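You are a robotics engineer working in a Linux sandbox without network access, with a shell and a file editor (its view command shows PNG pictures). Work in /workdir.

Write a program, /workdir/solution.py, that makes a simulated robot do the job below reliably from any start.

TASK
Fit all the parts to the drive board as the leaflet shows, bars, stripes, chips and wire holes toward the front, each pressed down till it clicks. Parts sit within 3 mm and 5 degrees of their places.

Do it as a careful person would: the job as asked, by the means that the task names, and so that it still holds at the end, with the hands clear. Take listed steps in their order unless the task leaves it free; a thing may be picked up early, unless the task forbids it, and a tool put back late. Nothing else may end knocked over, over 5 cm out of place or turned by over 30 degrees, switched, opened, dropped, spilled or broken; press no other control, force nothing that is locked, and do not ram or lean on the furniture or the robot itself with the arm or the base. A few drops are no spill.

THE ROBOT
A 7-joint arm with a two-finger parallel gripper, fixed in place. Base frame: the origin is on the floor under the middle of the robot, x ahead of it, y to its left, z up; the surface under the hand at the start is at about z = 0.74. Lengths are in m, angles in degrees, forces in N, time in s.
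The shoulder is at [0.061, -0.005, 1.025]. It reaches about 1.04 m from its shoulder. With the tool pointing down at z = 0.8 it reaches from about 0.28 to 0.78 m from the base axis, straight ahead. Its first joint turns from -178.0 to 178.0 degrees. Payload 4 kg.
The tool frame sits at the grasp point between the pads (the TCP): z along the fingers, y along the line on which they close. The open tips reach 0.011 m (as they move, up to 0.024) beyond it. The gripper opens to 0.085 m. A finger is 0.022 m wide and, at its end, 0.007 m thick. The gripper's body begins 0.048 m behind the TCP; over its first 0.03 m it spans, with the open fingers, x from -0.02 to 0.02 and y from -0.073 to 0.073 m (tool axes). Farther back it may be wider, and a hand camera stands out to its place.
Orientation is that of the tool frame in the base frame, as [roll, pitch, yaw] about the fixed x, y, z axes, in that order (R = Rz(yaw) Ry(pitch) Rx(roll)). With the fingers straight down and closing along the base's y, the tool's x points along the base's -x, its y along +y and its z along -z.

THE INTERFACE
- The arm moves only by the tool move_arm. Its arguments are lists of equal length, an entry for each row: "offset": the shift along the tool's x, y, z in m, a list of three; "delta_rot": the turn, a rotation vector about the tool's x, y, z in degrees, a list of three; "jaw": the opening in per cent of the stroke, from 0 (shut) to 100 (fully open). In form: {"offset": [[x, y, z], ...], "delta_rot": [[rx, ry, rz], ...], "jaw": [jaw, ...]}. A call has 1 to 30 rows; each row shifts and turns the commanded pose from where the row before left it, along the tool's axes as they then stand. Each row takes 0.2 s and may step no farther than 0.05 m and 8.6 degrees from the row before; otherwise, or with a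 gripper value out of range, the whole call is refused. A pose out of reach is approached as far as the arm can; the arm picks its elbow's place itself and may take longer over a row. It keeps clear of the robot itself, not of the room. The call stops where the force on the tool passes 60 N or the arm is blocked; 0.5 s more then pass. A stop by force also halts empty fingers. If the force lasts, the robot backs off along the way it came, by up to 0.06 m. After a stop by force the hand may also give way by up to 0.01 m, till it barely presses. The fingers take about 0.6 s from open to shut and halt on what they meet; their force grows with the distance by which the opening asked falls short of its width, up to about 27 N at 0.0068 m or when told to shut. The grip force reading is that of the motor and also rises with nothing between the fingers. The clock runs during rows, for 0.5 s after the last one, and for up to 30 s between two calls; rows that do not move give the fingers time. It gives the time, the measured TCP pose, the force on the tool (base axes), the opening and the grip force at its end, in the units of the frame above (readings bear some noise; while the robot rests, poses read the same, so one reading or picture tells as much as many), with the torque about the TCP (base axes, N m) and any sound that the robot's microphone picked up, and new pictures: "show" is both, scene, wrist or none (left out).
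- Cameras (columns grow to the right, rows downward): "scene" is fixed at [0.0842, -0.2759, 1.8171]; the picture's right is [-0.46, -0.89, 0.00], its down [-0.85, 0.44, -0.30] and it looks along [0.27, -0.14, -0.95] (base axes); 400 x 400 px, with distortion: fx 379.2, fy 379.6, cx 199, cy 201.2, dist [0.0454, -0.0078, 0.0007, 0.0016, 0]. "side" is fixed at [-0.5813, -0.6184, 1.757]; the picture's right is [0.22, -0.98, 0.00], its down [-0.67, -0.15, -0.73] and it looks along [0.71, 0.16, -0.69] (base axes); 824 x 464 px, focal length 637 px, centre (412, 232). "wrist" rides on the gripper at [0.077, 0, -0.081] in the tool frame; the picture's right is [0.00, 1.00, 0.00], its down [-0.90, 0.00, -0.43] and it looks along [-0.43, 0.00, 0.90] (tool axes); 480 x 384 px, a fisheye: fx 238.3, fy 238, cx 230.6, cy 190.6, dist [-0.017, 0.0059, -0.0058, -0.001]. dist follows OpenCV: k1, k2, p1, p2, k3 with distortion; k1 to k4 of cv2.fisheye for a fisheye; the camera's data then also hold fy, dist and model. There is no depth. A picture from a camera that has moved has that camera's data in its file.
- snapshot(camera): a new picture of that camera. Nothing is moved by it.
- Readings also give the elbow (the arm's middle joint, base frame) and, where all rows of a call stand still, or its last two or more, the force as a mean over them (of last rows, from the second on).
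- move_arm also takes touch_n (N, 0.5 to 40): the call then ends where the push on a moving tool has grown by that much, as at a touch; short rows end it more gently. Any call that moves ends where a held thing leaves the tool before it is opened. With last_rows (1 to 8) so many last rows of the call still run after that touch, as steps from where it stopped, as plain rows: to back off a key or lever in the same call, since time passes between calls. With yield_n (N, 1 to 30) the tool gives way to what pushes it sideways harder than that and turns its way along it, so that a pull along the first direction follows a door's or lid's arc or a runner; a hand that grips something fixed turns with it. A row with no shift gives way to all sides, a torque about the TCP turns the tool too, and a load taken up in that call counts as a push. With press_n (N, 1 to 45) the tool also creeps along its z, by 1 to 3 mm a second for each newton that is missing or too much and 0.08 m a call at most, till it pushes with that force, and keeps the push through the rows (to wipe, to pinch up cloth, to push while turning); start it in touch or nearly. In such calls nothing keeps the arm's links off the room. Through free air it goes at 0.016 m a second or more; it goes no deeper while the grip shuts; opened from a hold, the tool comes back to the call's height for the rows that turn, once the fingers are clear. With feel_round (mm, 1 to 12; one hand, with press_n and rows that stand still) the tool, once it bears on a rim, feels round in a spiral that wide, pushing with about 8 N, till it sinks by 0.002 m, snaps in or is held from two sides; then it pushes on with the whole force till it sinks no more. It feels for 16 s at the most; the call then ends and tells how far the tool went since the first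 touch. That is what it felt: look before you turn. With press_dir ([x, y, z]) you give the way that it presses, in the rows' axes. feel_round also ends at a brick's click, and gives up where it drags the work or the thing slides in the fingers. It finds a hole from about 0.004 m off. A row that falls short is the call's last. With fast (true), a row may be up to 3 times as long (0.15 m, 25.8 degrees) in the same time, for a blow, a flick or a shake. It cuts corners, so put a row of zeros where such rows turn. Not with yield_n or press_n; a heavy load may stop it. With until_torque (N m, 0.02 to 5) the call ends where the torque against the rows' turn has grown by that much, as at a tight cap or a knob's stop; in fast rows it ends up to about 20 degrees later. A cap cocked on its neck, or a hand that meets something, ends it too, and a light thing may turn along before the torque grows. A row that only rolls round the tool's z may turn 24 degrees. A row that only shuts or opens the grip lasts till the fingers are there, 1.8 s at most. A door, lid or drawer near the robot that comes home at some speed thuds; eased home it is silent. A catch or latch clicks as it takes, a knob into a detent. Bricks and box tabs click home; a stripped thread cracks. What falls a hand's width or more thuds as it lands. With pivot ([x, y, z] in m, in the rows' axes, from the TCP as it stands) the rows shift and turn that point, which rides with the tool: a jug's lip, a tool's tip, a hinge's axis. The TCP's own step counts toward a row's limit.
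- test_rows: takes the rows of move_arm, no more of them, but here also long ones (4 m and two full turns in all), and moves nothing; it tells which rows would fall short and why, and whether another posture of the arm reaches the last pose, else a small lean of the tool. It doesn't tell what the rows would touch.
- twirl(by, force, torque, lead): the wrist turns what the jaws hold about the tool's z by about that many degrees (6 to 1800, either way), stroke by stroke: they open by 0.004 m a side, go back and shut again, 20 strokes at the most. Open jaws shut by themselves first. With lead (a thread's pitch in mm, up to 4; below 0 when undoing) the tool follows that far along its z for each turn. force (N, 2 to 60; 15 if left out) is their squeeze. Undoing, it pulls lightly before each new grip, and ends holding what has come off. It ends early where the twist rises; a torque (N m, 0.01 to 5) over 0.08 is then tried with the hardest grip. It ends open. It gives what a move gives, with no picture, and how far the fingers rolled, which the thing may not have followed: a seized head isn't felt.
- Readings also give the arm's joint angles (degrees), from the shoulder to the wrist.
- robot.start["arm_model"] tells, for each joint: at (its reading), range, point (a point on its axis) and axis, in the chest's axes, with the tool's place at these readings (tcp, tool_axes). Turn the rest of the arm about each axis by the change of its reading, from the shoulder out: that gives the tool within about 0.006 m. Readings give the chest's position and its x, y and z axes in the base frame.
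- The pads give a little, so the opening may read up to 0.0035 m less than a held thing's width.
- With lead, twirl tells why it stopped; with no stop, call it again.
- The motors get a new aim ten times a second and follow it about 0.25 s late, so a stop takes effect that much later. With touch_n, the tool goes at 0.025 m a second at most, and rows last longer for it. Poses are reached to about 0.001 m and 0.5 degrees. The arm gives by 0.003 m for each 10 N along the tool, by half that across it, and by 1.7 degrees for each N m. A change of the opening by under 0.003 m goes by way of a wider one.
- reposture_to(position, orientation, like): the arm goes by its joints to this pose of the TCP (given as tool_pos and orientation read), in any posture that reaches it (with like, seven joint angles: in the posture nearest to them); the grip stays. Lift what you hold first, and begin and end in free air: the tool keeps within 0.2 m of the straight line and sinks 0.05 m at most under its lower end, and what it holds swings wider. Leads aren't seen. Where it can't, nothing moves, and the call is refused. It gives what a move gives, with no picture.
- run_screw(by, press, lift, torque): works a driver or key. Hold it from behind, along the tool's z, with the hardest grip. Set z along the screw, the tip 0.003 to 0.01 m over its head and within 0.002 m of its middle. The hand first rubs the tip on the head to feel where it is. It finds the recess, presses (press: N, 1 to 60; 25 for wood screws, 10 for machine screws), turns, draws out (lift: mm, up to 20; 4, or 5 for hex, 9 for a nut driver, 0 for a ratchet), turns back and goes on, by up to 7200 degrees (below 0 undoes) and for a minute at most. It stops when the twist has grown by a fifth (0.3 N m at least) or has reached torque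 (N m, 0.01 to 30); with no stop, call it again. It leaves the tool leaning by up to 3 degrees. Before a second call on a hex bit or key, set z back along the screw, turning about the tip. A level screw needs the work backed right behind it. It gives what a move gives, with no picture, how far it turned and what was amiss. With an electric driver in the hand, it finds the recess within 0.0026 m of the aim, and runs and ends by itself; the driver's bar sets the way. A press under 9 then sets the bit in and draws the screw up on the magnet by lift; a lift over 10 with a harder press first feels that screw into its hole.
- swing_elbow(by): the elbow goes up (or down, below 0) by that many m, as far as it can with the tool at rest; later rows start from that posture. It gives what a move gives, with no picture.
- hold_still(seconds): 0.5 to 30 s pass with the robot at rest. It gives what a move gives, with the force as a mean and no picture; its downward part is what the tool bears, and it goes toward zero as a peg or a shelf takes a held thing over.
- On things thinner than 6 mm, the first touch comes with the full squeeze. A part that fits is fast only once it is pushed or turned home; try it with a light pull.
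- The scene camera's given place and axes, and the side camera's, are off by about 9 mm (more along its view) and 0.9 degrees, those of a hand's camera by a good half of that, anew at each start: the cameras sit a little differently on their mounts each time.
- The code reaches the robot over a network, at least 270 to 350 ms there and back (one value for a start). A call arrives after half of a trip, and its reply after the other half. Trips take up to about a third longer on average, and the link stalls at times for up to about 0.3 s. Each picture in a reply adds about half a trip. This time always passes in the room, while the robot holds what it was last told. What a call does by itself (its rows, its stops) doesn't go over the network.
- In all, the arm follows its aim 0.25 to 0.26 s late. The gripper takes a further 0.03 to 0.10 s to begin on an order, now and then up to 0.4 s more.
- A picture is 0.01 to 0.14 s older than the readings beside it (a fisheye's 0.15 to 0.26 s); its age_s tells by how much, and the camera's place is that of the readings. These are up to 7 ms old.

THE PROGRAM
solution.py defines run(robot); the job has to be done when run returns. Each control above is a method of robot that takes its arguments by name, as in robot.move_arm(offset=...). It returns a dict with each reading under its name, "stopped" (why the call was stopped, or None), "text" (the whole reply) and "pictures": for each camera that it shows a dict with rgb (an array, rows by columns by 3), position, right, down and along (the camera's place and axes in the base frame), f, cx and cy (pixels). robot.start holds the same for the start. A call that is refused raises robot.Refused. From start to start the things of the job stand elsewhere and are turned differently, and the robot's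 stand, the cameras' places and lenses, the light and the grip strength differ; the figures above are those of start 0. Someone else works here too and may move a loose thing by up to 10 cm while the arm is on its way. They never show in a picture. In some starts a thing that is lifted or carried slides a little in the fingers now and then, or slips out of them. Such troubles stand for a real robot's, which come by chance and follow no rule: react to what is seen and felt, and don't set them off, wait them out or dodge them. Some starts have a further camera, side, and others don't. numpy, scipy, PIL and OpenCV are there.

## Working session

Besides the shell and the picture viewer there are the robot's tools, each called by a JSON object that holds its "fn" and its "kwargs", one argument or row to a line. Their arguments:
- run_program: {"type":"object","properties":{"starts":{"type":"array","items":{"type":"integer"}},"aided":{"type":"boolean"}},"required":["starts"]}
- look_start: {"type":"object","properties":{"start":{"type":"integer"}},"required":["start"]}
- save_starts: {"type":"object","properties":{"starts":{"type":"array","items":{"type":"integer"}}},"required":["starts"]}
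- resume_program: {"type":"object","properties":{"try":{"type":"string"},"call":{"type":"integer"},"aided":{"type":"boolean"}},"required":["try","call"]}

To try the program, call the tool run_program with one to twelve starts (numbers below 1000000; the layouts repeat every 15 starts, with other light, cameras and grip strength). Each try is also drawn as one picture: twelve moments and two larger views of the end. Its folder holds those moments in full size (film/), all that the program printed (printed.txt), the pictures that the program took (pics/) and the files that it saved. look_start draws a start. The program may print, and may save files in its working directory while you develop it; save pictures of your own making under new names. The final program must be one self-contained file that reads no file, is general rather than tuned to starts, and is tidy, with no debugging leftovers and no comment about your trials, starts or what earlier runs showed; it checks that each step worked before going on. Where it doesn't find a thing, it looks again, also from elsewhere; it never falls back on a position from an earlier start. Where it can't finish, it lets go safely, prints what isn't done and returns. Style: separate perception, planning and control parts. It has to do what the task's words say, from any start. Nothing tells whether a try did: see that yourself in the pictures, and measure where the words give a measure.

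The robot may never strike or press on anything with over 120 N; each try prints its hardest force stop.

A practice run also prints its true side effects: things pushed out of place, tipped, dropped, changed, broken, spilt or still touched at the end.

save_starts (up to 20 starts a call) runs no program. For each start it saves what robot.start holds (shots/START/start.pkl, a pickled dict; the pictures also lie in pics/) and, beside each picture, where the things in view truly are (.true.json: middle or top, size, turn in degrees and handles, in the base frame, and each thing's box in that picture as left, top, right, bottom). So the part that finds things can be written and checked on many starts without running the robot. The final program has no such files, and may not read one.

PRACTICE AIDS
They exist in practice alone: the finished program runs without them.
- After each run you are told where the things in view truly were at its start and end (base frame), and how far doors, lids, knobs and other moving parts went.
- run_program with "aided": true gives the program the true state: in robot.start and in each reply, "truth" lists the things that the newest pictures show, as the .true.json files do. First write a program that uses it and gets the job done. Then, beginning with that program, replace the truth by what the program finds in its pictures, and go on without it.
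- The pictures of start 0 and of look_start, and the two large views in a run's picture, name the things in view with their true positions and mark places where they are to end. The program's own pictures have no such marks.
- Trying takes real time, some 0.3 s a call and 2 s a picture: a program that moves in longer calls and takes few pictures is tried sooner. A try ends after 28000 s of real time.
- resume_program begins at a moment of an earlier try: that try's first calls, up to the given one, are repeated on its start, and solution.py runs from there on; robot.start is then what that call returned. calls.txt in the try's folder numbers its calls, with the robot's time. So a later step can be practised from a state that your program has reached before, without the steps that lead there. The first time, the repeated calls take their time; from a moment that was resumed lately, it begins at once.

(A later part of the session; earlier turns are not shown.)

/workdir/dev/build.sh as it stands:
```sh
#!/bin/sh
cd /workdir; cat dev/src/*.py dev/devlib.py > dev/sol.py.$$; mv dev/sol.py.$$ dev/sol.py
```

{"fn": "run_program", "kwargs": {
  "starts": [1000,1001,1002,1003,1004,1005,1006,1007,1008,1009],
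  "aided": false
}}

```text
start 1000: the program ran to its end; ended at 1895 s after 990 calls; force stops 0; side effects: none; picture: runs/024_start1000/film.png
truly, at the start (base frame, m): film capacitor middle [0.284, -0.423, 0.75], turned 45.0 degrees; film capacitor middle [0.652, -0.047, 0.747], turned 142.0 degrees; red fuse middle [0.371, -0.569, 0.744], turned 154.0 degrees; blue fuse middle [0.681, 0.025, 0.744], turned -35.0 degrees; orange fuse middle [0.26, -0.319, 0.744], turned 99.0 degrees; three-way connector middle [0.436, -0.61, 0.752], turned -106.0 degrees; two-way connector middle [0.205, -0.472, 0.752], turned 51.0 degrees; four-way connector middle [0.575, -0.099, 0.752], turned -99.0 degrees; cube relay middle [0.58, -0.439, 0.756], turned -157.0 degrees; cube relay middle [0.18, -0.691, 0.756], turned 120.0 degrees; cube relay middle [0.48, -0.158, 0.756], turned -32.0 degrees; red card middle [0.319, -0.588, 0.774], turned -135.0 degrees; purple card middle [0.653, -0.216, 0.774], turned -138.0 degrees; ring inductor middle [0.527, -0.236, 0.768], turned -129.0 degrees; power module middle [0.422, -0.251, 0.753], turned 45.0 degrees; round capacitor middle [0.809, -0.18, 0.764], turned -34.0 degrees
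truly, at the end (base frame, m): film capacitor middle [0.446, -0.414, 0.783], turned 45.0 degrees; film capacitor middle [0.414, -0.446, 0.783], turned 45.0 degrees; red fuse middle [0.407, -0.376, 0.784], turned -135.0 degrees; blue fuse middle [0.377, -0.406, 0.784], turned 45.0 degrees; orange fuse middle [0.348, -0.436, 0.784], turned 45.0 degrees; three-way connector middle [0.498, -0.286, 0.78], turned -135.0 degrees; two-way connector middle [0.471, -0.313, 0.78], turned -133.0 degrees; four-way connector middle [0.441, -0.342, 0.78], turned -135.0 degrees; cube relay middle [0.503, -0.351, 0.783], turned -135.0 degrees; cube relay middle [0.475, -0.379, 0.783], turned -135.0 degrees; cube relay middle [0.532, -0.322, 0.783], turned -135.0 degrees; red card middle [0.39, -0.486, 0.791], turned -135.0 degrees; purple card middle [0.369, -0.465, 0.791], turned -135.0 degrees; ring inductor middle [0.526, -0.408, 0.787], turned -135.0 degrees; power module middle [0.425, -0.513, 0.78], turned -135.0 degrees; round capacitor middle [0.492, -0.442, 0.791], turned -136.0 degrees
Setback: the arm finds no way to its goal.
Setback: the arm finds no way to its goal.
Setback: the 2-way connector slipped out of the fingers.
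All parts are fitted.

start 1001: the program ran to its end; ended at 2037 s after 1078 calls; force stops 0; side effects: none; picture: runs/024_start1001/film.png
truly, at the start (base frame, m): film capacitor middle [0.143, -0.722, 0.747], turned -142.0 degrees; film capacitor middle [0.808, -0.277, 0.747], turned 94.0 degrees; red fuse middle [0.284, -0.534, 0.749], turned 48.0 degrees; blue fuse middle [0.753, -0.195, 0.744], turned 148.0 degrees; orange fuse middle [0.379, -0.616, 0.752], turned -155.0 degrees; three-way connector middle [0.423, -0.79, 0.752], turned 25.0 degrees; two-way connector middle [0.042, -0.58, 0.752], turned 54.0 degrees; four-way connector middle [0.378, -0.319, 0.752], turned -129.0 degrees; cube relay middle [0.709, -0.121, 0.756], turned -27.0 degrees; cube relay middle [0.342, -0.727, 0.756], turned -23.0 degrees; cube relay middle [0.311, -0.328, 0.756], turned -49.0 degrees; red card middle [0.283, -0.623, 0.774], turned -135.0 degrees; purple card middle [0.653, -0.251, 0.774], turned -133.0 degrees; ring inductor middle [0.527, -0.507, 0.759], turned 132.0 degrees; power module middle [0.609, -0.091, 0.753], turned -128.0 degrees; round capacitor middle [0.466, -0.214, 0.764], turned 152.0 degrees
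truly, at the end (base frame, m): film capacitor middle [0.379, -0.481, 0.783], turned 45.0 degrees; film capacitor middle [0.411, -0.449, 0.784], turned 45.0 degrees; red fuse middle [0.372, -0.411, 0.784], turned -135.0 degrees; blue fuse middle [0.342, -0.441, 0.784], turned 45.0 degrees; orange fuse middle [0.312, -0.471, 0.784], turned 45.0 degrees; three-way connector middle [0.462, -0.321, 0.78], turned -135.0 degrees; two-way connector middle [0.435, -0.348, 0.78], turned -135.0 degrees; four-way connector middle [0.406, -0.378, 0.78], turned -135.0 degrees; cube relay middle [0.496, -0.358, 0.783], turned -135.0 degrees; cube relay middle [0.468, -0.386, 0.783], turned -135.0 degrees; cube relay middle [0.44, -0.414, 0.783], turned -135.0 degrees; red card middle [0.355, -0.522, 0.791], turned -135.0 degrees; purple card middle [0.333, -0.5, 0.791], turned -135.0 degrees; ring inductor middle [0.491, -0.443, 0.786], turned 45.0 degrees; power module middle [0.39, -0.548, 0.78], turned -135.0 degrees; round capacitor middle [0.426, -0.508, 0.791], turned -135.0 degrees
Setback: the relay is not where it was.
All parts are fitted.

start 1002: the program ran to its end; ended at 2018 s after 1066 calls; force stops 0; side effects: none; picture: runs/024_start1002/film.png
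truly, at the start (base frame, m): film capacitor middle [0.54, -0.359, 0.747], turned -3.0 degrees; film capacitor middle [0.454, 0.498, 0.747], turned 72.0 degrees; red fuse middle [0.443, -0.051, 0.744], turned 90.0 degrees; blue fuse middle [0.379, 0.376, 0.744], turned 82.0 degrees; orange fuse middle [0.397, 0.055, 0.744], turned -63.0 degrees; three-way connector middle [0.683, -0.005, 0.747], turned -82.0 degrees; two-way connector middle [0.689, 0.054, 0.752], turned -131.0 degrees; four-way connector middle [0.385, 0.289, 0.752], turned 143.0 degrees; cube relay middle [0.505, 0.499, 0.756], turned 95.0 degrees; cube relay middle [0.657, -0.348, 0.751], turned 125.0 degrees; cube relay middle [0.582, 0.512, 0.756], turned -116.0 degrees; red card middle [0.605, -0.144, 0.774], turned -90.0 degrees; purple card middle [0.573, 0.38, 0.774], turned -90.0 degrees; ring inductor middle [0.406, 0.121, 0.759], turned 125.0 degrees; power module middle [0.558, 0.273, 0.753], turned 180.0 degrees; round capacitor middle [0.694, 0.516, 0.764], turned -22.0 degrees
truly, at the end (base frame, m): film capacitor middle [0.558, 0.028, 0.783], turned -90.0 degrees; film capacitor middle [0.558, 0.073, 0.783], turned -90.0 degrees; red fuse middle [0.504, 0.072, 0.784], turned -90.0 degrees; blue fuse middle [0.504, 0.03, 0.784], turned -90.0 degrees; orange fuse middle [0.504, -0.012, 0.784], turned -90.0 degrees; three-way connector middle [0.504, 0.2, 0.78], turned -91.0 degrees; two-way connector middle [0.504, 0.162, 0.78], turned -90.0 degrees; four-way connector middle [0.504, 0.12, 0.78], turned -90.0 degrees; cube relay middle [0.553, 0.198, 0.783], turned -90.0 degrees; cube relay middle [0.554, 0.118, 0.783], turned -90.0 degrees; cube relay middle [0.554, 0.158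, 0.783], turned -90.0 degrees; red card middle [0.57, -0.018, 0.791], turned -90.0 degrees; purple card middle [0.539, -0.018, 0.791], turned -90.0 degrees; ring inductor middle [0.61, 0.134, 0.786], turned 90.0 degrees; power module middle [0.613, -0.012, 0.78], turned -90.0 degrees; round capacitor middle [0.61, 0.042, 0.791], turned -90.0 degrees
All parts are fitted.

start 1003: the program ran to its end; ended at 1804 s after 939 calls; force stops 0; side effects: none; picture: runs/024_start1003/film.png
truly, at the start (base frame, m): film capacitor middle [0.448, -0.275, 0.747], turned 24.0 degrees; film capacitor middle [0.441, 0.29, 0.747], turned -12.0 degrees; red fuse middle [0.396, -0.079, 0.744], turned -108.0 degrees; blue fuse middle [0.379, 0.135, 0.744], turned 60.0 degrees; orange fuse middle [0.379, -0.134, 0.744], turned 176.0 degrees; three-way connector middle [0.71, -0.276, 0.752], turned 90.0 degrees; two-way connector middle [0.339, -0.252, 0.752], turned 114.0 degrees; four-way connector middle [0.667, 0.045, 0.756], turned -4.0 degrees; cube relay middle [0.673, 0.342, 0.756], turned 51.0 degrees; cube relay middle [0.56, -0.24, 0.756], turned 146.0 degrees; cube relay middle [0.409, -0.021, 0.756], turned 28.0 degrees; red card middle [0.591, -0.29, 0.774], turned -90.0 degrees; purple card middle [0.573, 0.23, 0.774], turned -90.0 degrees; ring inductor middle [0.559, 0.121, 0.755], turned 37.0 degrees; power module middle [0.525, 0.341, 0.753], turned -42.0 degrees; round capacitor middle [0.726, 0.252, 0.752], turned 86.0 degrees
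truly, at the end (base frame, m): film capacitor middle [0.558, -0.122, 0.783], turned 90.0 degrees; film capacitor middle [0.558, -0.078, 0.783], turned 90.0 degrees; red fuse middle [0.504, -0.078, 0.784], turned -90.0 degrees; blue fuse middle [0.504, -0.12, 0.784], turned -90.0 degrees; orange fuse middle [0.504, -0.161, 0.784], turned -90.0 degrees; three-way connector middle [0.504, 0.05, 0.78], turned -90.0 degrees; two-way connector middle [0.504, 0.012, 0.78], turned -91.0 degrees; four-way connector middle [0.504, -0.03, 0.78], turned -90.0 degrees; cube relay middle [0.554, 0.048, 0.783], turned -90.0 degrees; cube relay middle [0.554, -0.032, 0.783], turned -90.0 degrees; cube relay middle [0.554, 0.008, 0.783], turned -90.0 degrees; red card middle [0.57, -0.168, 0.791], turned -91.0 degrees; purple card middle [0.539, -0.168, 0.791], turned -90.0 degrees; ring inductor middle [0.61, -0.016, 0.786], turned -90.0 degrees; power module middle [0.613, -0.162, 0.78], turned -90.0 degrees; round capacitor middle [0.61, -0.107, 0.791], turned -91.0 degrees
All parts are fitted.

start 1004: the program ran to its end; ended at 1951 s after 982 calls; force stops 0; side effects: none; picture: runs/024_start1004/film.png
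truly, at the start (base frame, m): film capacitor middle [0.725, 0.037, 0.747], turned 88.0 degrees; film capacitor middle [0.762, 0.383, 0.747], turned 80.0 degrees; red fuse middle [0.373, -0.059, 0.744], turned -49.0 degrees; blue fuse middle [0.706, 0.29, 0.751], turned 51.0 degrees; orange fuse middle [0.507, 0.024, 0.747], turned -90.0 degrees; three-way connector middle [0.46, 0.063, 0.752], turned 24.0 degrees; two-way connector middle [0.75, -0.01, 0.752], turned 157.0 degrees; four-way connector middle [0.488, 0.232, 0.747], turned 69.0 degrees; cube relay middle [0.482, 0.155, 0.756], turned 53.0 degrees; cube relay middle [0.489, -0.053, 0.751], turned 61.0 degrees; cube relay middle [0.64, 0.54, 0.756], turned 83.0 degrees; red card middle [0.646, -0.067, 0.774], turned -89.0 degrees; purple card middle [0.623, 0.43, 0.774], turned -90.0 degrees; ring inductor middle [0.668, 0.318, 0.755], turned 71.0 degrees; power module middle [0.469, 0.491, 0.753], turned -50.0 degrees; round capacitor middle [0.588, 0.313, 0.764], turned -101.0 degrees
truly, at the end (base frame, m): film capacitor middle [0.608, 0.123, 0.783], turned -90.0 degrees; film capacitor middle [0.608, 0.078, 0.783], turned 90.0 degrees; red fuse middle [0.554, 0.122, 0.784], turned -90.0 degrees; blue fuse middle [0.554, 0.08, 0.784], turned -90.0 degrees; orange fuse middle [0.554, 0.038, 0.784], turned -90.0 degrees; three-way connector middle [0.554, 0.25, 0.78], turned -90.0 degrees; two-way connector middle [0.554, 0.213, 0.78], turned -91.0 degrees; four-way connector middle [0.554, 0.17, 0.78], turned -90.0 degrees; cube relay middle [0.604, 0.248, 0.783], turned -90.0 degrees; cube relay middle [0.604, 0.168, 0.783], turned -90.0 degrees; cube relay middle [0.604, 0.208, 0.783],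 turned -90.0 degrees; red card middle [0.62, 0.032, 0.791], turned -90.0 degrees; purple card middle [0.589, 0.032, 0.791], turned -90.0 degrees; ring inductor middle [0.66, 0.184, 0.786], turned 90.0 degrees; power module middle [0.663, 0.038, 0.78], turned -90.0 degrees; round capacitor middle [0.66, 0.092, 0.791], turned -90.0 degrees
Setback: the film capacitor is not where it was.
All parts are fitted.

start 1005: the program ran to its end; ended at 2116 s after 1063 calls; force stops 0; side effects: none; picture: runs/024_start1005/film.png
truly, at the start (base frame, m): film capacitor middle [0.183, -0.572, 0.766], turned -72.0 degrees; film capacitor middle [0.365, -0.319, 0.747], turned -63.0 degrees; red fuse middle [0.03, -0.562, 0.744], turned -8.0 degrees; blue fuse middle [0.465, -0.193, 0.744], turned 56.0 degrees; orange fuse middle [0.285, -0.762, 0.744], turned 136.0 degrees; three-way connector middle [0.372, -0.748, 0.752], turned -157.0 degrees; two-way connector middle [0.077, -0.417, 0.752], turned -108.0 degrees; four-way connector middle [0.351, -0.381, 0.76], turned -135.0 degrees; cube relay middle [0.713, -0.093, 0.756], turned 113.0 degrees; cube relay middle [0.268, -0.54, 0.751], turned -34.0 degrees; cube relay middle [0.786, -0.26, 0.756], turned 73.0 degrees; red card middle [0.284, -0.623, 0.774], turned -135.0 degrees; purple card middle [0.639, -0.243, 0.774], turned -135.0 degrees; ring inductor middle [0.321, -0.373, 0.759], turned 50.0 degrees; power module middle [0.718, -0.159, 0.753], turned -44.0 degrees; round capacitor middle [0.552, -0.104, 0.764], turned 15.0 degrees
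truly, at the end (base frame, m): film capacitor middle [0.411, -0.449, 0.783], turned 45.0 degrees; film capacitor middle [0.379, -0.481, 0.783], turned 45.0 degrees; red fuse middle [0.372, -0.412, 0.784], turned -135.0 degrees; blue fuse middle [0.342, -0.441, 0.784], turned 45.0 degrees; orange fuse middle [0.312, -0.471, 0.784], turned 45.0 degrees; three-way connector middle [0.462, -0.321, 0.78], turned -135.0 degrees; two-way connector middle [0.435, -0.348, 0.78], turned -135.0 degrees; four-way connector middle [0.406, -0.377, 0.78], turned -135.0 degrees; cube relay middle [0.496, -0.358, 0.783], turned -135.0 degrees; cube relay middle [0.44, -0.414, 0.783], turned -135.0 degrees; cube relay middle [0.468, -0.386, 0.783], turned -135.0 degrees; red card middle [0.356, -0.521, 0.791], turned -135.0 degrees; purple card middle [0.333, -0.5, 0.791], turned -135.0 degrees; ring inductor middle [0.491, -0.443, 0.786], turned -135.0 degrees; power module middle [0.39, -0.548, 0.78], turned -135.0 degrees; round capacitor middle [0.456, -0.477, 0.791], turned -135.0 degrees
Setback: the film capacitor was stuck.
Setback: the red fuse slipped out of the fingers.
Setback: the orange fuse slipped out of the fingers.
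Setback: the ring inductor is not where it was.
All parts are fitted.

start 1006: the program ran to its end; ended at 1742 s after 906 calls; force stops 0; side effects: none; picture: runs/024_start1006/film.png
truly, at the start (base frame, m): film capacitor middle [0.181, -0.505, 0.747], turned -85.0 degrees; film capacitor middle [0.486, -0.162, 0.747], turned -25.0 degrees; red fuse middle [0.354, -0.237, 0.744], turned 164.0 degrees; blue fuse middle [0.633, 0.021, 0.744], turned 97.0 degrees; orange fuse middle [0.222, -0.406, 0.744], turned 19.0 degrees; three-way connector middle [0.288, -0.262, 0.752], turned -136.0 degrees; two-way connector middle [0.379, -0.753, 0.752], turned 162.0 degrees; four-way connector middle [0.604, -0.289, 0.756], turned 56.0 degrees; cube relay middle [0.563, -0.253, 0.756], turned 8.0 degrees; cube relay middle [0.542, -0.481, 0.756], turned 53.0 degrees; cube relay middle [0.648, -0.369, 0.756], turned -179.0 degrees; red card middle [0.316, -0.599, 0.774], turned -134.0 degrees; purple card middle [0.674, -0.207, 0.774], turned -135.0 degrees; ring inductor middle [0.85, -0.218, 0.759], turned -45.0 degrees; power module middle [0.471, -0.199, 0.753], turned 138.0 degrees; round capacitor middle [0.724, -0.317, 0.764], turned 122.0 degrees
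truly, at the end (base frame, m): film capacitor middle [0.446, -0.414, 0.784], turned 45.0 degrees; film capacitor middle [0.414, -0.446, 0.783], turned 45.0 degrees; red fuse middle [0.407, -0.376, 0.784], turned -135.0 degrees; blue fuse middle [0.378, -0.406, 0.784], turned -135.0 degrees; orange fuse middle [0.348, -0.435, 0.784], turned 45.0 degrees; three-way connector middle [0.498, -0.286, 0.78], turned -135.0 degrees; two-way connector middle [0.471, -0.313, 0.78], turned -135.0 degrees; four-way connector middle [0.441, -0.342, 0.78], turned -135.0 degrees; cube relay middle [0.475, -0.379, 0.783], turned -135.0 degrees; cube relay middle [0.532, -0.323, 0.783], turned -135.0 degrees; cube relay middle [0.503, -0.351, 0.783], turned -135.0 degrees; red card middle [0.39, -0.486, 0.791], turned -135.0 degrees; purple card middle [0.368, -0.465, 0.791], turned -135.0 degrees; ring inductor middle [0.526, -0.407, 0.786], turned 45.0 degrees; power module middle [0.425, -0.513, 0.78], turned -135.0 degrees; round capacitor middle [0.461, -0.472, 0.791], turned -135.0 degrees
Setback: the blue fuse is not where it was.
All parts are fitted.

start 1007: the program ran to its end; ended at 2099 s after 1188 calls; force stops 0; side effects: none; picture: runs/024_start1007/film.png
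truly, at the start (base frame, m): film capacitor middle [0.357, -0.548, 0.75], turned 145.0 degrees; film capacitor middle [0.467, -0.201, 0.747], turned -101.0 degrees; red fuse middle [0.32, -0.726, 0.744], turned 117.0 degrees; blue fuse middle [0.521, -0.159, 0.744], turned 172.0 degrees; orange fuse middle [0.09, -0.545, 0.744], turned 61.0 degrees; three-way connector middle [0.338, -0.267, 0.752], turned 125.0 degrees; two-way connector middle [0.279, -0.411, 0.752], turned -140.0 degrees; four-way connector middle [0.377, -0.24, 0.752], turned -69.0 degrees; cube relay middle [0.423, -0.26, 0.756], turned 142.0 degrees; cube relay middle [0.318, -0.781, 0.756], turned 45.0 degrees; cube relay middle [0.783, -0.322, 0.751], turned 49.0 degrees; red card middle [0.319, -0.588, 0.774], turned -135.0 degrees; purple card middle [0.681, -0.224, 0.774], turned -133.0 degrees; ring inductor middle [0.728, -0.079, 0.759], turned 146.0 degrees; power module middle [0.592, -0.086, 0.753], turned -96.0 degrees; round capacitor middle [0.537, -0.216, 0.764], turned -43.0 degrees
truly, at the end (base frame, m): film capacitor middle [0.446, -0.414, 0.783], turned -135.0 degrees; film capacitor middle [0.414, -0.445, 0.783], turned -135.0 degrees; red fuse middle [0.407, -0.377, 0.784], turned -135.0 degrees; blue fuse middle [0.378, -0.406, 0.784], turned 45.0 degrees; orange fuse middle [0.348, -0.435, 0.784], turned -135.0 degrees; three-way connector middle [0.497, -0.286, 0.78], turned -135.0 degrees; two-way connector middle [0.471, -0.313, 0.78], turned -134.0 degrees; four-way connector middle [0.441, -0.343, 0.78], turned -135.0 degrees; cube relay middle [0.532, -0.322, 0.783], turned -135.0 degrees; cube relay middle [0.503, -0.351, 0.783], turned -135.0 degrees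; cube relay middle [0.475, -0.379, 0.783], turned -135.0 degrees; red card middle [0.39, -0.486, 0.791], turned -135.0 degrees; purple card middle [0.055, -0.45, 0.743], turned -164.0 degrees; ring inductor middle [0.728, -0.079, 0.759], turned 146.0 degrees; power module middle [0.592, -0.086, 0.753], turned -96.0 degrees; round capacitor middle [0.537, -0.216, 0.764], turned -43.0 degrees
Setback: the film capacitor lies otherwise than it seemed.
Setback: the film capacitor slipped out of the fingers.
Setback: the film capacitor slipped out of the fingers.
Setback: the orange fuse slipped out of the fingers.
Setback: the 3-way connector is not where it was.
Setback: the relay slipped out of the fingers.
Setback: something is in the way of the purple card.
Setback: there is no way to take the purple card.
Setback: there is no way to take the purple card.
Setback: there is no way to take the purple card.
Setback: there is no way to take the purple card.
Setback: there is no way to take the purple card.
Setback: there is no way to take the purple card.
Setback: there is no way to take the purple card.
Setback: there is no way to take the purple card.
Setback: there is no way to take the purple card.
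Setback: there is no way to take the purple card.
Setback: there is no way to take the purple card.
Setback: there is no way to take the purple card.
Setback: there is no way to take the purple card.
Stopped: the purple card could not be fitted.
Not fitted: purple card, ring inductor, power module, heat sink, round capacitor, round capacitor, transformer.

start 1008: the program ran to its end; ended at 2108 s after 1081 calls; force stops 0; side effects: none; picture: runs/024_start1008/film.png
truly, at the start (base frame, m): film capacitor middle [0.415, -0.255, 0.747], turned 34.0 degrees; film capacitor middle [0.588, -0.107, 0.747], turned -125.0 degrees; red fuse middle [0.153, -0.513, 0.744], turned 61.0 degrees; blue fuse middle [0.564, -0.003, 0.744], turned -170.0 degrees; orange fuse middle [0.425, -0.495, 0.744], turned -156.0 degrees; three-way connector middle [0.266, -0.697, 0.752], turned 40.0 degrees; two-way connector middle [0.363, -0.282, 0.752], turned -106.0 degrees; four-way connector middle [0.863, -0.303, 0.752], turned 171.0 degrees; cube relay middle [0.51, -0.183, 0.756], turned 36.0 degrees; cube relay middle [0.221, -0.429, 0.756], turned 23.0 degrees; cube relay middle [0.869, -0.087, 0.756], turned 147.0 degrees; red card middle [0.394, -0.542, 0.774], turned -138.0 degrees; purple card middle [0.75, -0.146, 0.774], turned -138.0 degrees; ring inductor middle [0.783, 0.003, 0.759], turned 82.0 degrees; power module middle [0.792, -0.192, 0.763], turned -138.0 degrees; round capacitor middle [0.667, -0.212, 0.764], turned -61.0 degrees
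truly, at the end (base frame, m): film capacitor middle [0.485, -0.375, 0.783], turned -135.0 degrees; film capacitor middle [0.517, -0.343, 0.783], turned 45.0 degrees; red fuse middle [0.478, -0.306, 0.784], turned -135.0 degrees; blue fuse middle [0.448, -0.335, 0.784], turned -135.0 degrees; orange fuse middle [0.419, -0.365, 0.784], turned 45.0 degrees; three-way connector middle [0.568, -0.215, 0.78], turned -134.0 degrees; two-way connector middle [0.542, -0.242, 0.78], turned -135.0 degrees; four-way connector middle [0.512, -0.272, 0.78], turned -135.0 degrees; cube relay middle [0.603, -0.252, 0.783], turned -135.0 degrees; cube relay middle [0.574, -0.28, 0.783], turned -135.0 degrees; cube relay middle [0.546, -0.308, 0.783], turned -135.0 degrees; red card middle [0.461, -0.416, 0.791], turned -135.0 degrees; purple card middle [0.439, -0.394, 0.791], turned -135.0 degrees; ring inductor middle [0.597, -0.337, 0.786], turned 45.0 degrees; power module middle [0.496, -0.442, 0.78], turned -135.0 degrees; round capacitor middle [0.562, -0.371, 0.791], turned -135.0 degrees
Setback: the film capacitor slipped out of the fingers.
Setback: the fingers missed the orange fuse.
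Setback: the fingers missed the orange fuse.
Setback: something is in the way of the 2-way connector.
All parts are fitted.

start 1009: the program ran to its end; ended at 1959 s after 1003 calls; force stops 0; side effects: none; picture: runs/024_start1009/film.png
truly, at the start (base frame, m): film capacitor middle [0.087, -0.621, 0.747], turned -135.0 degrees; film capacitor middle [0.583, -0.452, 0.747], turned -99.0 degrees; red fuse middle [0.444, -0.607, 0.744], turned 119.0 degrees; blue fuse middle [0.823, -0.383, 0.744], turned -179.0 degrees; orange fuse middle [0.141, -0.48, 0.744], turned -111.0 degrees; three-way connector middle [0.336, -0.362, 0.752], turned -135.0 degrees; two-way connector middle [0.535, -0.507, 0.752], turned 58.0 degrees; four-way connector middle [0.31, -0.327, 0.752], turned -42.0 degrees; cube relay middle [0.523, -0.117, 0.756], turned -9.0 degrees; cube relay middle [0.367, -0.731, 0.751], turned 87.0 degrees; cube relay middle [0.738, -0.166, 0.756], turned -142.0 degrees; red card middle [0.283, -0.623, 0.774], turned -135.0 degrees; purple card middle [0.638, -0.243, 0.774], turned -135.0 degrees; ring inductor middle [0.506, -0.181, 0.759], turned -40.0 degrees; power module middle [0.519, -0.277, 0.753], turned -135.0 degrees; round capacitor middle [0.706, -0.351, 0.764], turned 90.0 degrees
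truly, at the end (base frame, m): film capacitor middle [0.411, -0.449, 0.784], turned -135.0 degrees; film capacitor middle [0.379, -0.481, 0.783], turned -135.0 degrees; red fuse middle [0.372, -0.411, 0.784], turned -135.0 degrees; blue fuse middle [0.342, -0.441, 0.784], turned 45.0 degrees; orange fuse middle [0.312, -0.471, 0.784], turned -135.0 degrees; three-way connector middle [0.462, -0.321, 0.78], turned -135.0 degrees; two-way connector middle [0.435, -0.348, 0.78], turned -135.0 degrees; four-way connector middle [0.406, -0.378, 0.78], turned -135.0 degrees; cube relay middle [0.496, -0.358, 0.783], turned -135.0 degrees; cube relay middle [0.44, -0.414, 0.783], turned -135.0 degrees; cube relay middle [0.468, -0.386, 0.783], turned -135.0 degrees; red card middle [0.355, -0.522, 0.791], turned -135.0 degrees; purple card middle [0.333, -0.5, 0.791], turned -135.0 degrees; ring inductor middle [0.491, -0.443, 0.786], turned 45.0 degrees; power module middle [0.389, -0.548, 0.78], turned -135.0 degrees; round capacitor middle [0.456, -0.477, 0.791], turned -135.0 degrees
All parts are fitted.
```

```bash
cd /workdir; ls runs/024_start1007 | head; ls runs/024_start1007/pics | wc -l; ls runs/024_start1007/pics | sed -n '1,6p'; wc runs/024_start1007/calls.txt; sed -n '1,8p' runs/024_start1007/calls.txt | cut -c1-250; cat dev/devlib.py | head -120; cat dev/x4.py; cat dev/mk.sh
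```

```text
calls.txt
film
film.png
pics
printed.txt
solution.py
416
000_scene.json
000_scene.png
000_side.json
000_side.png
000_wrist.json
000_wrist.png
 1188  4752 25821 runs/024_start1007/calls.txt
1 2.5 s test_rows
2 6.3 s move_arm
3 7.3 s move_arm
4 8.3 s move_arm
5 9.2 s test_rows
6 16.0 s move_arm
7 18.0 s move_arm
8 19.0 s move_arm


# ---- dev only ----
import pickle, time, os, json
np.set_printoptions(suppress=True, linewidth=200, precision=1)
KEPT = []
JOB = None
def trace(*a):
    t = JOB.arm.reply['t'] if JOB else 0
    with open('trace.txt', 'a') as f: print('%6.1f c%d v%d' % (t, CALLS[0], len(KEPT) - 1), *[round(x, 2) if isinstance(x, float) else x for x in a], file=f)
def keep(view):
    if JOB is None: return
    d = dict(view.__dict__); d['rgb'] = view.rgb.astype(np.uint8)
    d['scene'] = scene_state(JOB); KEPT.append(0)
    os.makedirs('views', exist_ok=True); pickle.dump(d, open('views/%03d.pkl' % (len(KEPT) - 1), 'wb'))
def scene_state(job):
    s = job.scene
    return dict(board=s.board, trays=s.trays, tall=[(None if sh is LEAFLET else sh.solids[0].corners, p) for sh, p in s.tall],
                loose=[(p.kind.name, p.pose) for p in s.loose], fitted=[LEAFLET_ORDER.index(x) for x in s.fitted],
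                load=job.load and (job.load.part.kind.name, job.load.grip, job.load.width))
def offset(a, b, axes, about):
    return '%s%s' % ((carry(a, about) - carry(b, about)) @ axes / MM, rotvec(a[:3, :3] @ b[:3, :3].T) @ axes)
def describe(s, part, scene):
    if s is None: return None
    return 'at %s tilt %.0f%s col %.2f edge %.2f top %.0f front %.0f moved %s' % (np.round(carry(inverse(scene.board), s.middle) / MM), angle_between(s.pose[:3, 2], Z),
        ' flat' * getattr(s, 'flat', 0), s.colour, s.edges, s.sure_of_top, s.sure_of_front, offset(s.pose, part.pose, np.eye(3), s.kind.shape.middle))
def describe_transfer(t):
    lean = lambda T: angle_between(T[:3, 2], -Z) * (1 if T[2, 0] > 0 else -1)
    return '%s %s w%.0f lean %.0f>%.0f gaps %.1f %.1f cost %.1f %s' % (t.part.kind.name, 'rough' if t.rough else 'xyz'[np.abs(t.grasp[:3, 1]).argmax()], t.width / MM,
        lean(t.part.pose @ t.grasp), lean(t.goal @ t.grasp), t.pick_gap / MM, t.drop_gap / MM, t.cost, 'FINAL' * int(t.final))
USUAL = ('t', 'tool_pos', 'orientation', 'force', 'wrist_torque', 'grip_width', 'gripper_force', 'joint angles', 'elbow', 'chest position', 'chest axes', 'mean force')
def extra(reply): return [l for l in reply['text'].splitlines() if l.split(':')[0] not in USUAL and not l.startswith('stopped in')]
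CALLS = [0]
class Counted:
    def __init__(s, r): s.r = r; s.start = r.start; s.Refused = r.Refused
    def __getattr__(s, n):
        def call(**k):
            CALLS[0] += 1
            try: reply = getattr(s.r, n)(**k)
            except s.Refused as e:
                with open('replies.txt', 'a') as f: print(CALLS[0], n, 'REFUSED', e, file=f)
                raise
            with open('replies.txt', 'a') as f: print(CALLS[0], n, {a: (b if a not in ('offset', 'delta_rot', 'jaw') else len(b)) for a, b in k.items()}, ' | '.join(l for l in reply['text'].splitlines() if not l.startswith(('chest', 'elbow', 'joints allow'))), file=f)
            return reply
        return call
_print = print
def print(*a, **k):
    if 'file' not in k: trace('>>', *a)
    else: _print(*a, **k)
def save_state(job, name):
    pickle.dump(dict(scene_state(job), bare=job.scene.bare, mount=job.mount, camera=job.camera, gain=job.gain, calls=CALLS[0], start={k: v for k, v in job.robot.start.items()},
                     aim=job.arm.aim, jaw=job.arm.jaw), open(name, 'wb'))
def make_scene(d):
    kinds = {s.kind.name: s.kind for s in LEAFLET_ORDER}
    tall = [(LEAFLET if c is None else Shape([Solid(c[:len(c) // 2, :2] / MM, 0, 330, 'clutter')]), p) for c, p in d['tall']]
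    s = Scene(d['board'], d['trays'], tall, d.get('bare'), [Sighting(kinds[n], p, 0, 1, 1) for n, p in d['loose']], [LEAFLET_ORDER[i] for i in d['fitted']])
    s.ground = Terrain(s.board).adding(s.furniture)
    return s
def resumed(robot, run, state, view=None):
    global JOB
    S = pickle.load(open('/workdir/runs/%s/state%02d.pkl' % (run, state), 'rb'))
    c = Counted(robot); now = dict(robot.start); c.start = dict(S['start'])
    JOB = job = Job(c)
    job.arm.note(now); job.arm.aim = job.arm.pose; job.arm.jaw = min(job.arm.opening, STROKE)
    if view is not None: S.update(pickle.load(open('/workdir/runs/%s/views/%03d.pkl' % (run, view), 'rb'))['scene'])
    job.scene, job.mount, job.camera, job.gain = make_scene(S), S['mount'], S['camera'], S['gain']
    return job

CAP = 3400
def run(robot):
    global JOB
    JOB = job = Job(Counted(robot))
    job.survey()
    carry_on(job)

def carry_on(job):
    import traceback, resource
    skipped = []; advance = job.advance
    def capped(seat):
        if job.arm.reply['t'] > CAP: raise DeadEnd('time cap')
        try: advance(seat)
        except (Setback, DeadEnd): raise
        except Exception: trace('CRASH', traceback.format_exc(limit=-4)); raise Setback('crash')
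    job.advance = capped
    for _ in range(40):
        for seat in [s for s in job.scene.empty_seats() if s not in skipped][:1]:
            n = LEAFLET_ORDER.index(seat)
            save_state(job, 'state%02d.pkl' % n)
            trace('=====', n, seat.kind.name, 'cpu %.0f rss %d' % (time.process_time(), resource.getrusage(0).ru_maxrss / 1024))
            try: job.fit(seat)
            except DeadEnd as e: trace('NOT DONE', e); skipped.append(seat)
            job.heed_pops()
    save_state(job, 'state19.pkl'); trace('===== end')
    job.finish()
    for x in (-0.07, 0.07):
        job.look_at(carry(job.scene.board, (x, -0.01, 0.05)), 0.17)
    job.finish()
    _print('fitted', len(job.scene.fitted))
#!/bin/sh
cd /workdir; sh dev/build.sh; cat dev/sol.py "$@" > solution.py
```

View /workdir/runs/024_start1007/film.png

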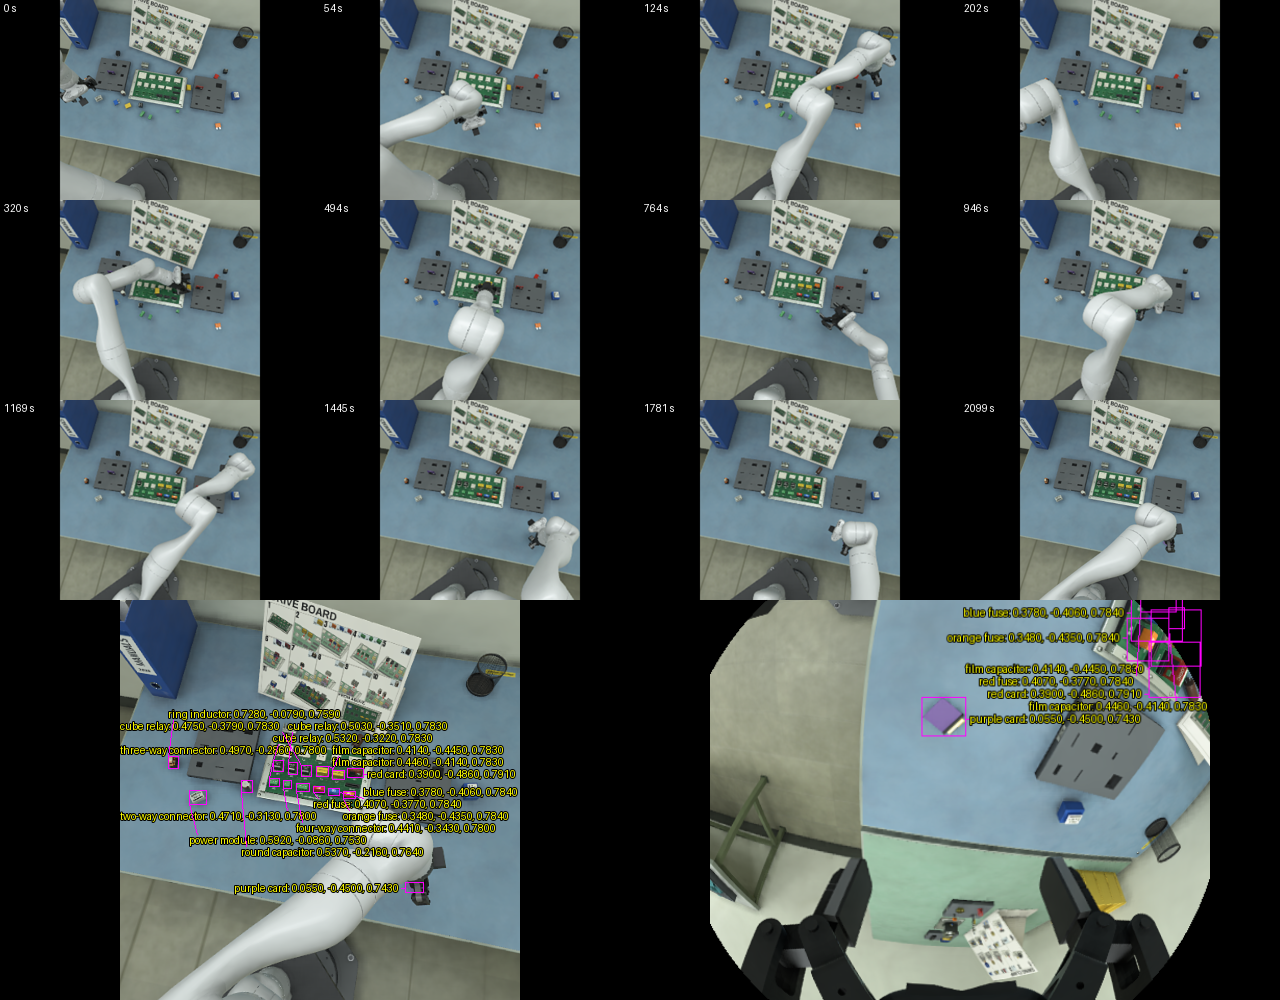

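```bash
cd /workdir; ls runs/024_start1007/pics | grep png | tr '\n' ' ' | cut -c1-3500; echo; cat runs/024_start1007/pics/100_wrist.json | cut -c1-600; ls runs/024_start1007/film; awk '$2>1150 && $2<1330' runs/024_start1007/calls.txt | tr '\n' ';' | cut -c1-3000
```

```text
000_scene.png 000_side.png 000_wrist.png 005_wrist.png 011_wrist.png 016_wrist.png 021_wrist.png 026_wrist.png 031_wrist.png 036_wrist.png 041_wrist.png 047_wrist.png 052_wrist.png 057_wrist.png 062_wrist.png 067_wrist.png 072_wrist.png 076_wrist.png 082_wrist.png 087_wrist.png 093_wrist.png 099_wrist.png 1001_wrist.png 1006_wrist.png 1010_wrist.png 1014_wrist.png 1018_wrist.png 1022_wrist.png 1026_wrist.png 1030_wrist.png 1034_wrist.png 1038_wrist.png 1042_wrist.png 1048_wrist.png 1053_wrist.png 1057_wrist.png 105_wrist.png 1061_wrist.png 1065_wrist.png 1069_wrist.png 1073_wrist.png 1077_wrist.png 1081_wrist.png 1085_wrist.png 1089_wrist.png 1093_wrist.png 1097_wrist.png 1101_wrist.png 1105_wrist.png 110_wrist.png 1110_wrist.png 1114_wrist.png 1118_wrist.png 1122_wrist.png 1126_wrist.png 1130_wrist.png 1134_wrist.png 1138_wrist.png 1142_wrist.png 1146_wrist.png 1150_wrist.png 1154_wrist.png 1158_wrist.png 1162_wrist.png 1166_wrist.png 116_wrist.png 1170_wrist.png 1175_wrist.png 1179_wrist.png 1183_wrist.png 1187_wrist.png 1191_wrist.png 1195_wrist.png 1199_wrist.png 1203_wrist.png 1207_wrist.png 1211_wrist.png 1215_wrist.png 1219_wrist.png 1223_wrist.png 1227_wrist.png 1231_wrist.png 1235_wrist.png 1239_wrist.png 1243_wrist.png 1248_wrist.png 1252_wrist.png 129_wrist.png 142_wrist.png 146_wrist.png 152_wrist.png 175_wrist.png 179_wrist.png 184_wrist.png 188_wrist.png 193_wrist.png 198_wrist.png 211_wrist.png 220_wrist.png 225_wrist.png 230_wrist.png 235_wrist.png 248_wrist.png 260_wrist.png 264_wrist.png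 270_wrist.png 286_wrist.png 290_wrist.png 294_wrist.png 298_wrist.png 303_wrist.png 308_wrist.png 321_wrist.png 329_wrist.png 336_wrist.png 340_wrist.png 345_wrist.png 371_wrist.png 375_wrist.png 380_wrist.png 393_wrist.png 401_wrist.png 406_wrist.png 411_wrist.png 416_wrist.png 428_wrist.png 437_wrist.png 442_wrist.png 446_wrist.png 457_wrist.png 475_wrist.png 480_wrist.png 484_wrist.png 488_wrist.png 493_wrist.png 498_wrist.png 511_wrist.png 519_wrist.png 524_wrist.png 528_wrist.png 533_wrist.png 538_wrist.png 542_wrist.png 546_wrist.png 551_wrist.png 565_wrist.png 573_wrist.png 579_wrist.png 583_wrist.png 589_wrist.png 601_wrist.png 609_wrist.png 616_wrist.png 621_wrist.png 625_wrist.png 629_wrist.png 634_wrist.png 647_wrist.png 655_wrist.png 661_wrist.png 665_wrist.png 669_wrist.png 675_wrist.png 687_wrist.png 695_wrist.png 700_wrist.png 704_wrist.png 711_wrist.png 726_wrist.png 730_wrist.png 734_wrist.png 738_wrist.png 744_wrist.png 750_wrist.png 762_wrist.png 770_wrist.png 775_wrist.png 784_wrist.png 789_wrist.png 794_wrist.png 808_wrist.png 819_wrist.png 823_wrist.png 828_wrist.png 840_wrist.png 852_wrist.png 856_wrist.png 861_wrist.png 873_wrist.png 881_wrist.png 886_wrist.png 890_wrist.png 896_wrist.png 908_wrist.png 916_wrist.png 922_wrist.png 926_wrist.png 931_wrist.png 936_wrist.png 942_wrist.png 954_wrist.png 970_wrist.png 974_wrist.png 978_wrist.png 983_wrist.png 989_wrist.png 993_wrist.png 997_wrist.png 

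00_0s.png
01_54s.png
02_124s.png
03_202s.png
04_320s.png
05_494s.png
06_764s.png
07_946s.png
08_1169s.png
09_1445s.png
10_1781s.png
11_2099s.png
643 1151.2 s move_arm;644 1152.2 s move_arm;645 1153.2 s move_arm;646 1153.9 s test_rows;647 1158.5 s move_arm;648 1159.5 s move_arm;649 1160.5 s move_arm;650 1162.3 s test_rows;651 1169.1 s move_arm;652 1172.5 s move_arm;653 1174.3 s move_arm;654 1175.3 s move_arm;655 1176.3 s move_arm;656 1178.2 s move_arm;657 1179.9 s move_arm;658 1181.3 s move_arm;659 1183.1 s move_arm;660 1184.7 s move_arm;661 1186.1 s move_arm;662 1187.5 s move_arm;663 1188.9 s move_arm;664 1189.3 s test_rows;665 1192.3 s move_arm;666 1192.7 s test_rows;667 1194.7 s move_arm;668 1196.9 s move_arm;669 1197.9 s move_arm;670 1198.9 s move_arm;671 1199.5 s test_rows;672 1202.7 s move_arm;673 1203.7 s move_arm;674 1204.7 s move_arm;675 1205.2 s test_rows;676 1209.8 s move_arm;677 1210.9 s move_arm;678 1211.9 s move_arm;679 1219.9 s test_rows;680 1222.4 s move_arm;681 1223.4 s move_arm;682 1224.4 s move_arm;683 1225.8 s test_rows;684 1232.7 s move_arm;685 1235.1 s move_arm;686 1236.1 s move_arm;687 1237.1 s move_arm;688 1238.1 s test_rows;689 1244.9 s move_arm;690 1247.3 s move_arm;691 1249.3 s move_arm;692 1250.3 s move_arm;693 1251.3 s move_arm;694 1253.1 s move_arm;695 1254.7 s move_arm;696 1256.1 s move_arm;697 1257.9 s move_arm;698 1259.5 s move_arm;699 1260.9 s move_arm;700 1262.3 s move_arm;701 1263.7 s move_arm;702 1264.0 s test_rows;703 1269.8 s move_arm;704 1270.8 s move_arm;705 1271.8 s move_arm;706 1273.4 s move_arm;707 1274.5 s move_arm;708 1276.3 s move_arm;709 1282.3 s move_arm;710 1283.5 s move_arm;711 1285.1 s move_arm;712 1287.1 s move_arm;713 1288.1 s move_arm;714 1289.2 s test_rows;715 1293.5 s move_arm;716 1295.3 s move_arm;717 1296.3 s move_arm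;718 1297.3 s move_arm;719 1298.5 s test_rows;720 1302.2 s move_arm;721 1303.2 s move_arm;722 1318.2 s reposture_to;723 1318.5 s test_rows;724 1322.3 s move_arm;725 1323.4 s move_arm;726 1324.4 s move_arm;727 1326.3 s test_rows;cat: runs/024_start1007/pics/100_wrist.json: No such file or directory
```

```bash
cd /workdir; cat > dev/m1.py <<'E'
import sys, cv2, numpy as np, json
run=sys.argv[1]; ids=sys.argv[2:]
ims=[]
for i in ids:
    im=cv2.imread(f'/workdir/runs/{run}/pics/{i}_wrist.png'); cv2.putText(im,i,(5,20),0,0.7,(0,255,255),2); ims.append(im)
while len(ims)%3: ims.append(ims[0]*0)
cv2.imwrite('/workdir/v/a.png',np.vstack([np.hstack(ims[k:k+3]) for k in range(0,len(ims),3)]))
E
python3 dev/m1.py 024_start1007 908 916 922 926 931 936 942 954 970 974 978 983; cat runs/024_start1007/pics/954_wrist.json | tr -d ' \n' | cut -c1-700; echo; awk '$1>=885 && $1<935' runs/024_start1007/calls.txt | tr '\n' ';'
```

```text
{"position":[0.4206,-0.4119,0.9318],"right":[0.706,-0.7083,0.0019],"down":[-0.6423,-0.639,0.4231],"along":[-0.2985,-0.2999,-0.906],"f":238.3,"cx":230.6,"cy":190.6,"fy":238.0,"dist":[-0.017,0.0059,-0.0058,-0.001],"model":"fisheye","age_s":0.216}

885 1615.6 s move_arm;886 1617.0 s move_arm;887 1618.4 s move_arm;888 1619.8 s move_arm;889 1620.2 s test_rows;890 1624.2 s move_arm;891 1625.6 s move_arm;892 1626.6 s move_arm;893 1628.1 s move_arm;894 1629.5 s move_arm;895 1630.9 s move_arm;896 1631.2 s test_rows;897 1634.8 s move_arm;898 1635.8 s move_arm;899 1637.3 s move_arm;900 1639.0 s move_arm;901 1640.2 s move_arm;902 1642.2 s move_arm;903 1643.8 s move_arm;904 1644.2 s test_rows;905 1647.7 s move_arm;906 1649.8 s move_arm;907 1650.8 s move_arm;908 1651.7 s move_arm;909 1652.3 s test_rows;910 1655.3 s move_arm;911 1656.3 s move_arm;912 1657.3 s move_arm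;913 1657.8 s test_rows;914 1662.5 s move_arm;915 1663.5 s move_arm;916 1664.5 s move_arm;917 1665.0 s test_rows;918 1671.8 s move_arm;919 1675.9 s move_arm;920 1676.9 s move_arm;921 1677.9 s move_arm;922 1679.5 s test_rows;923 1686.3 s move_arm;924 1687.9 s move_arm;925 1688.9 s move_arm;926 1689.9 s move_arm;927 1691.0 s test_rows;928 1694.8 s move_arm;929 1695.8 s move_arm;930 1696.8 s move_arm;931 1698.3 s test_rows;932 1700.3 s move_arm;933 1701.3 s move_arm;934 1702.3 s move_arm;
```

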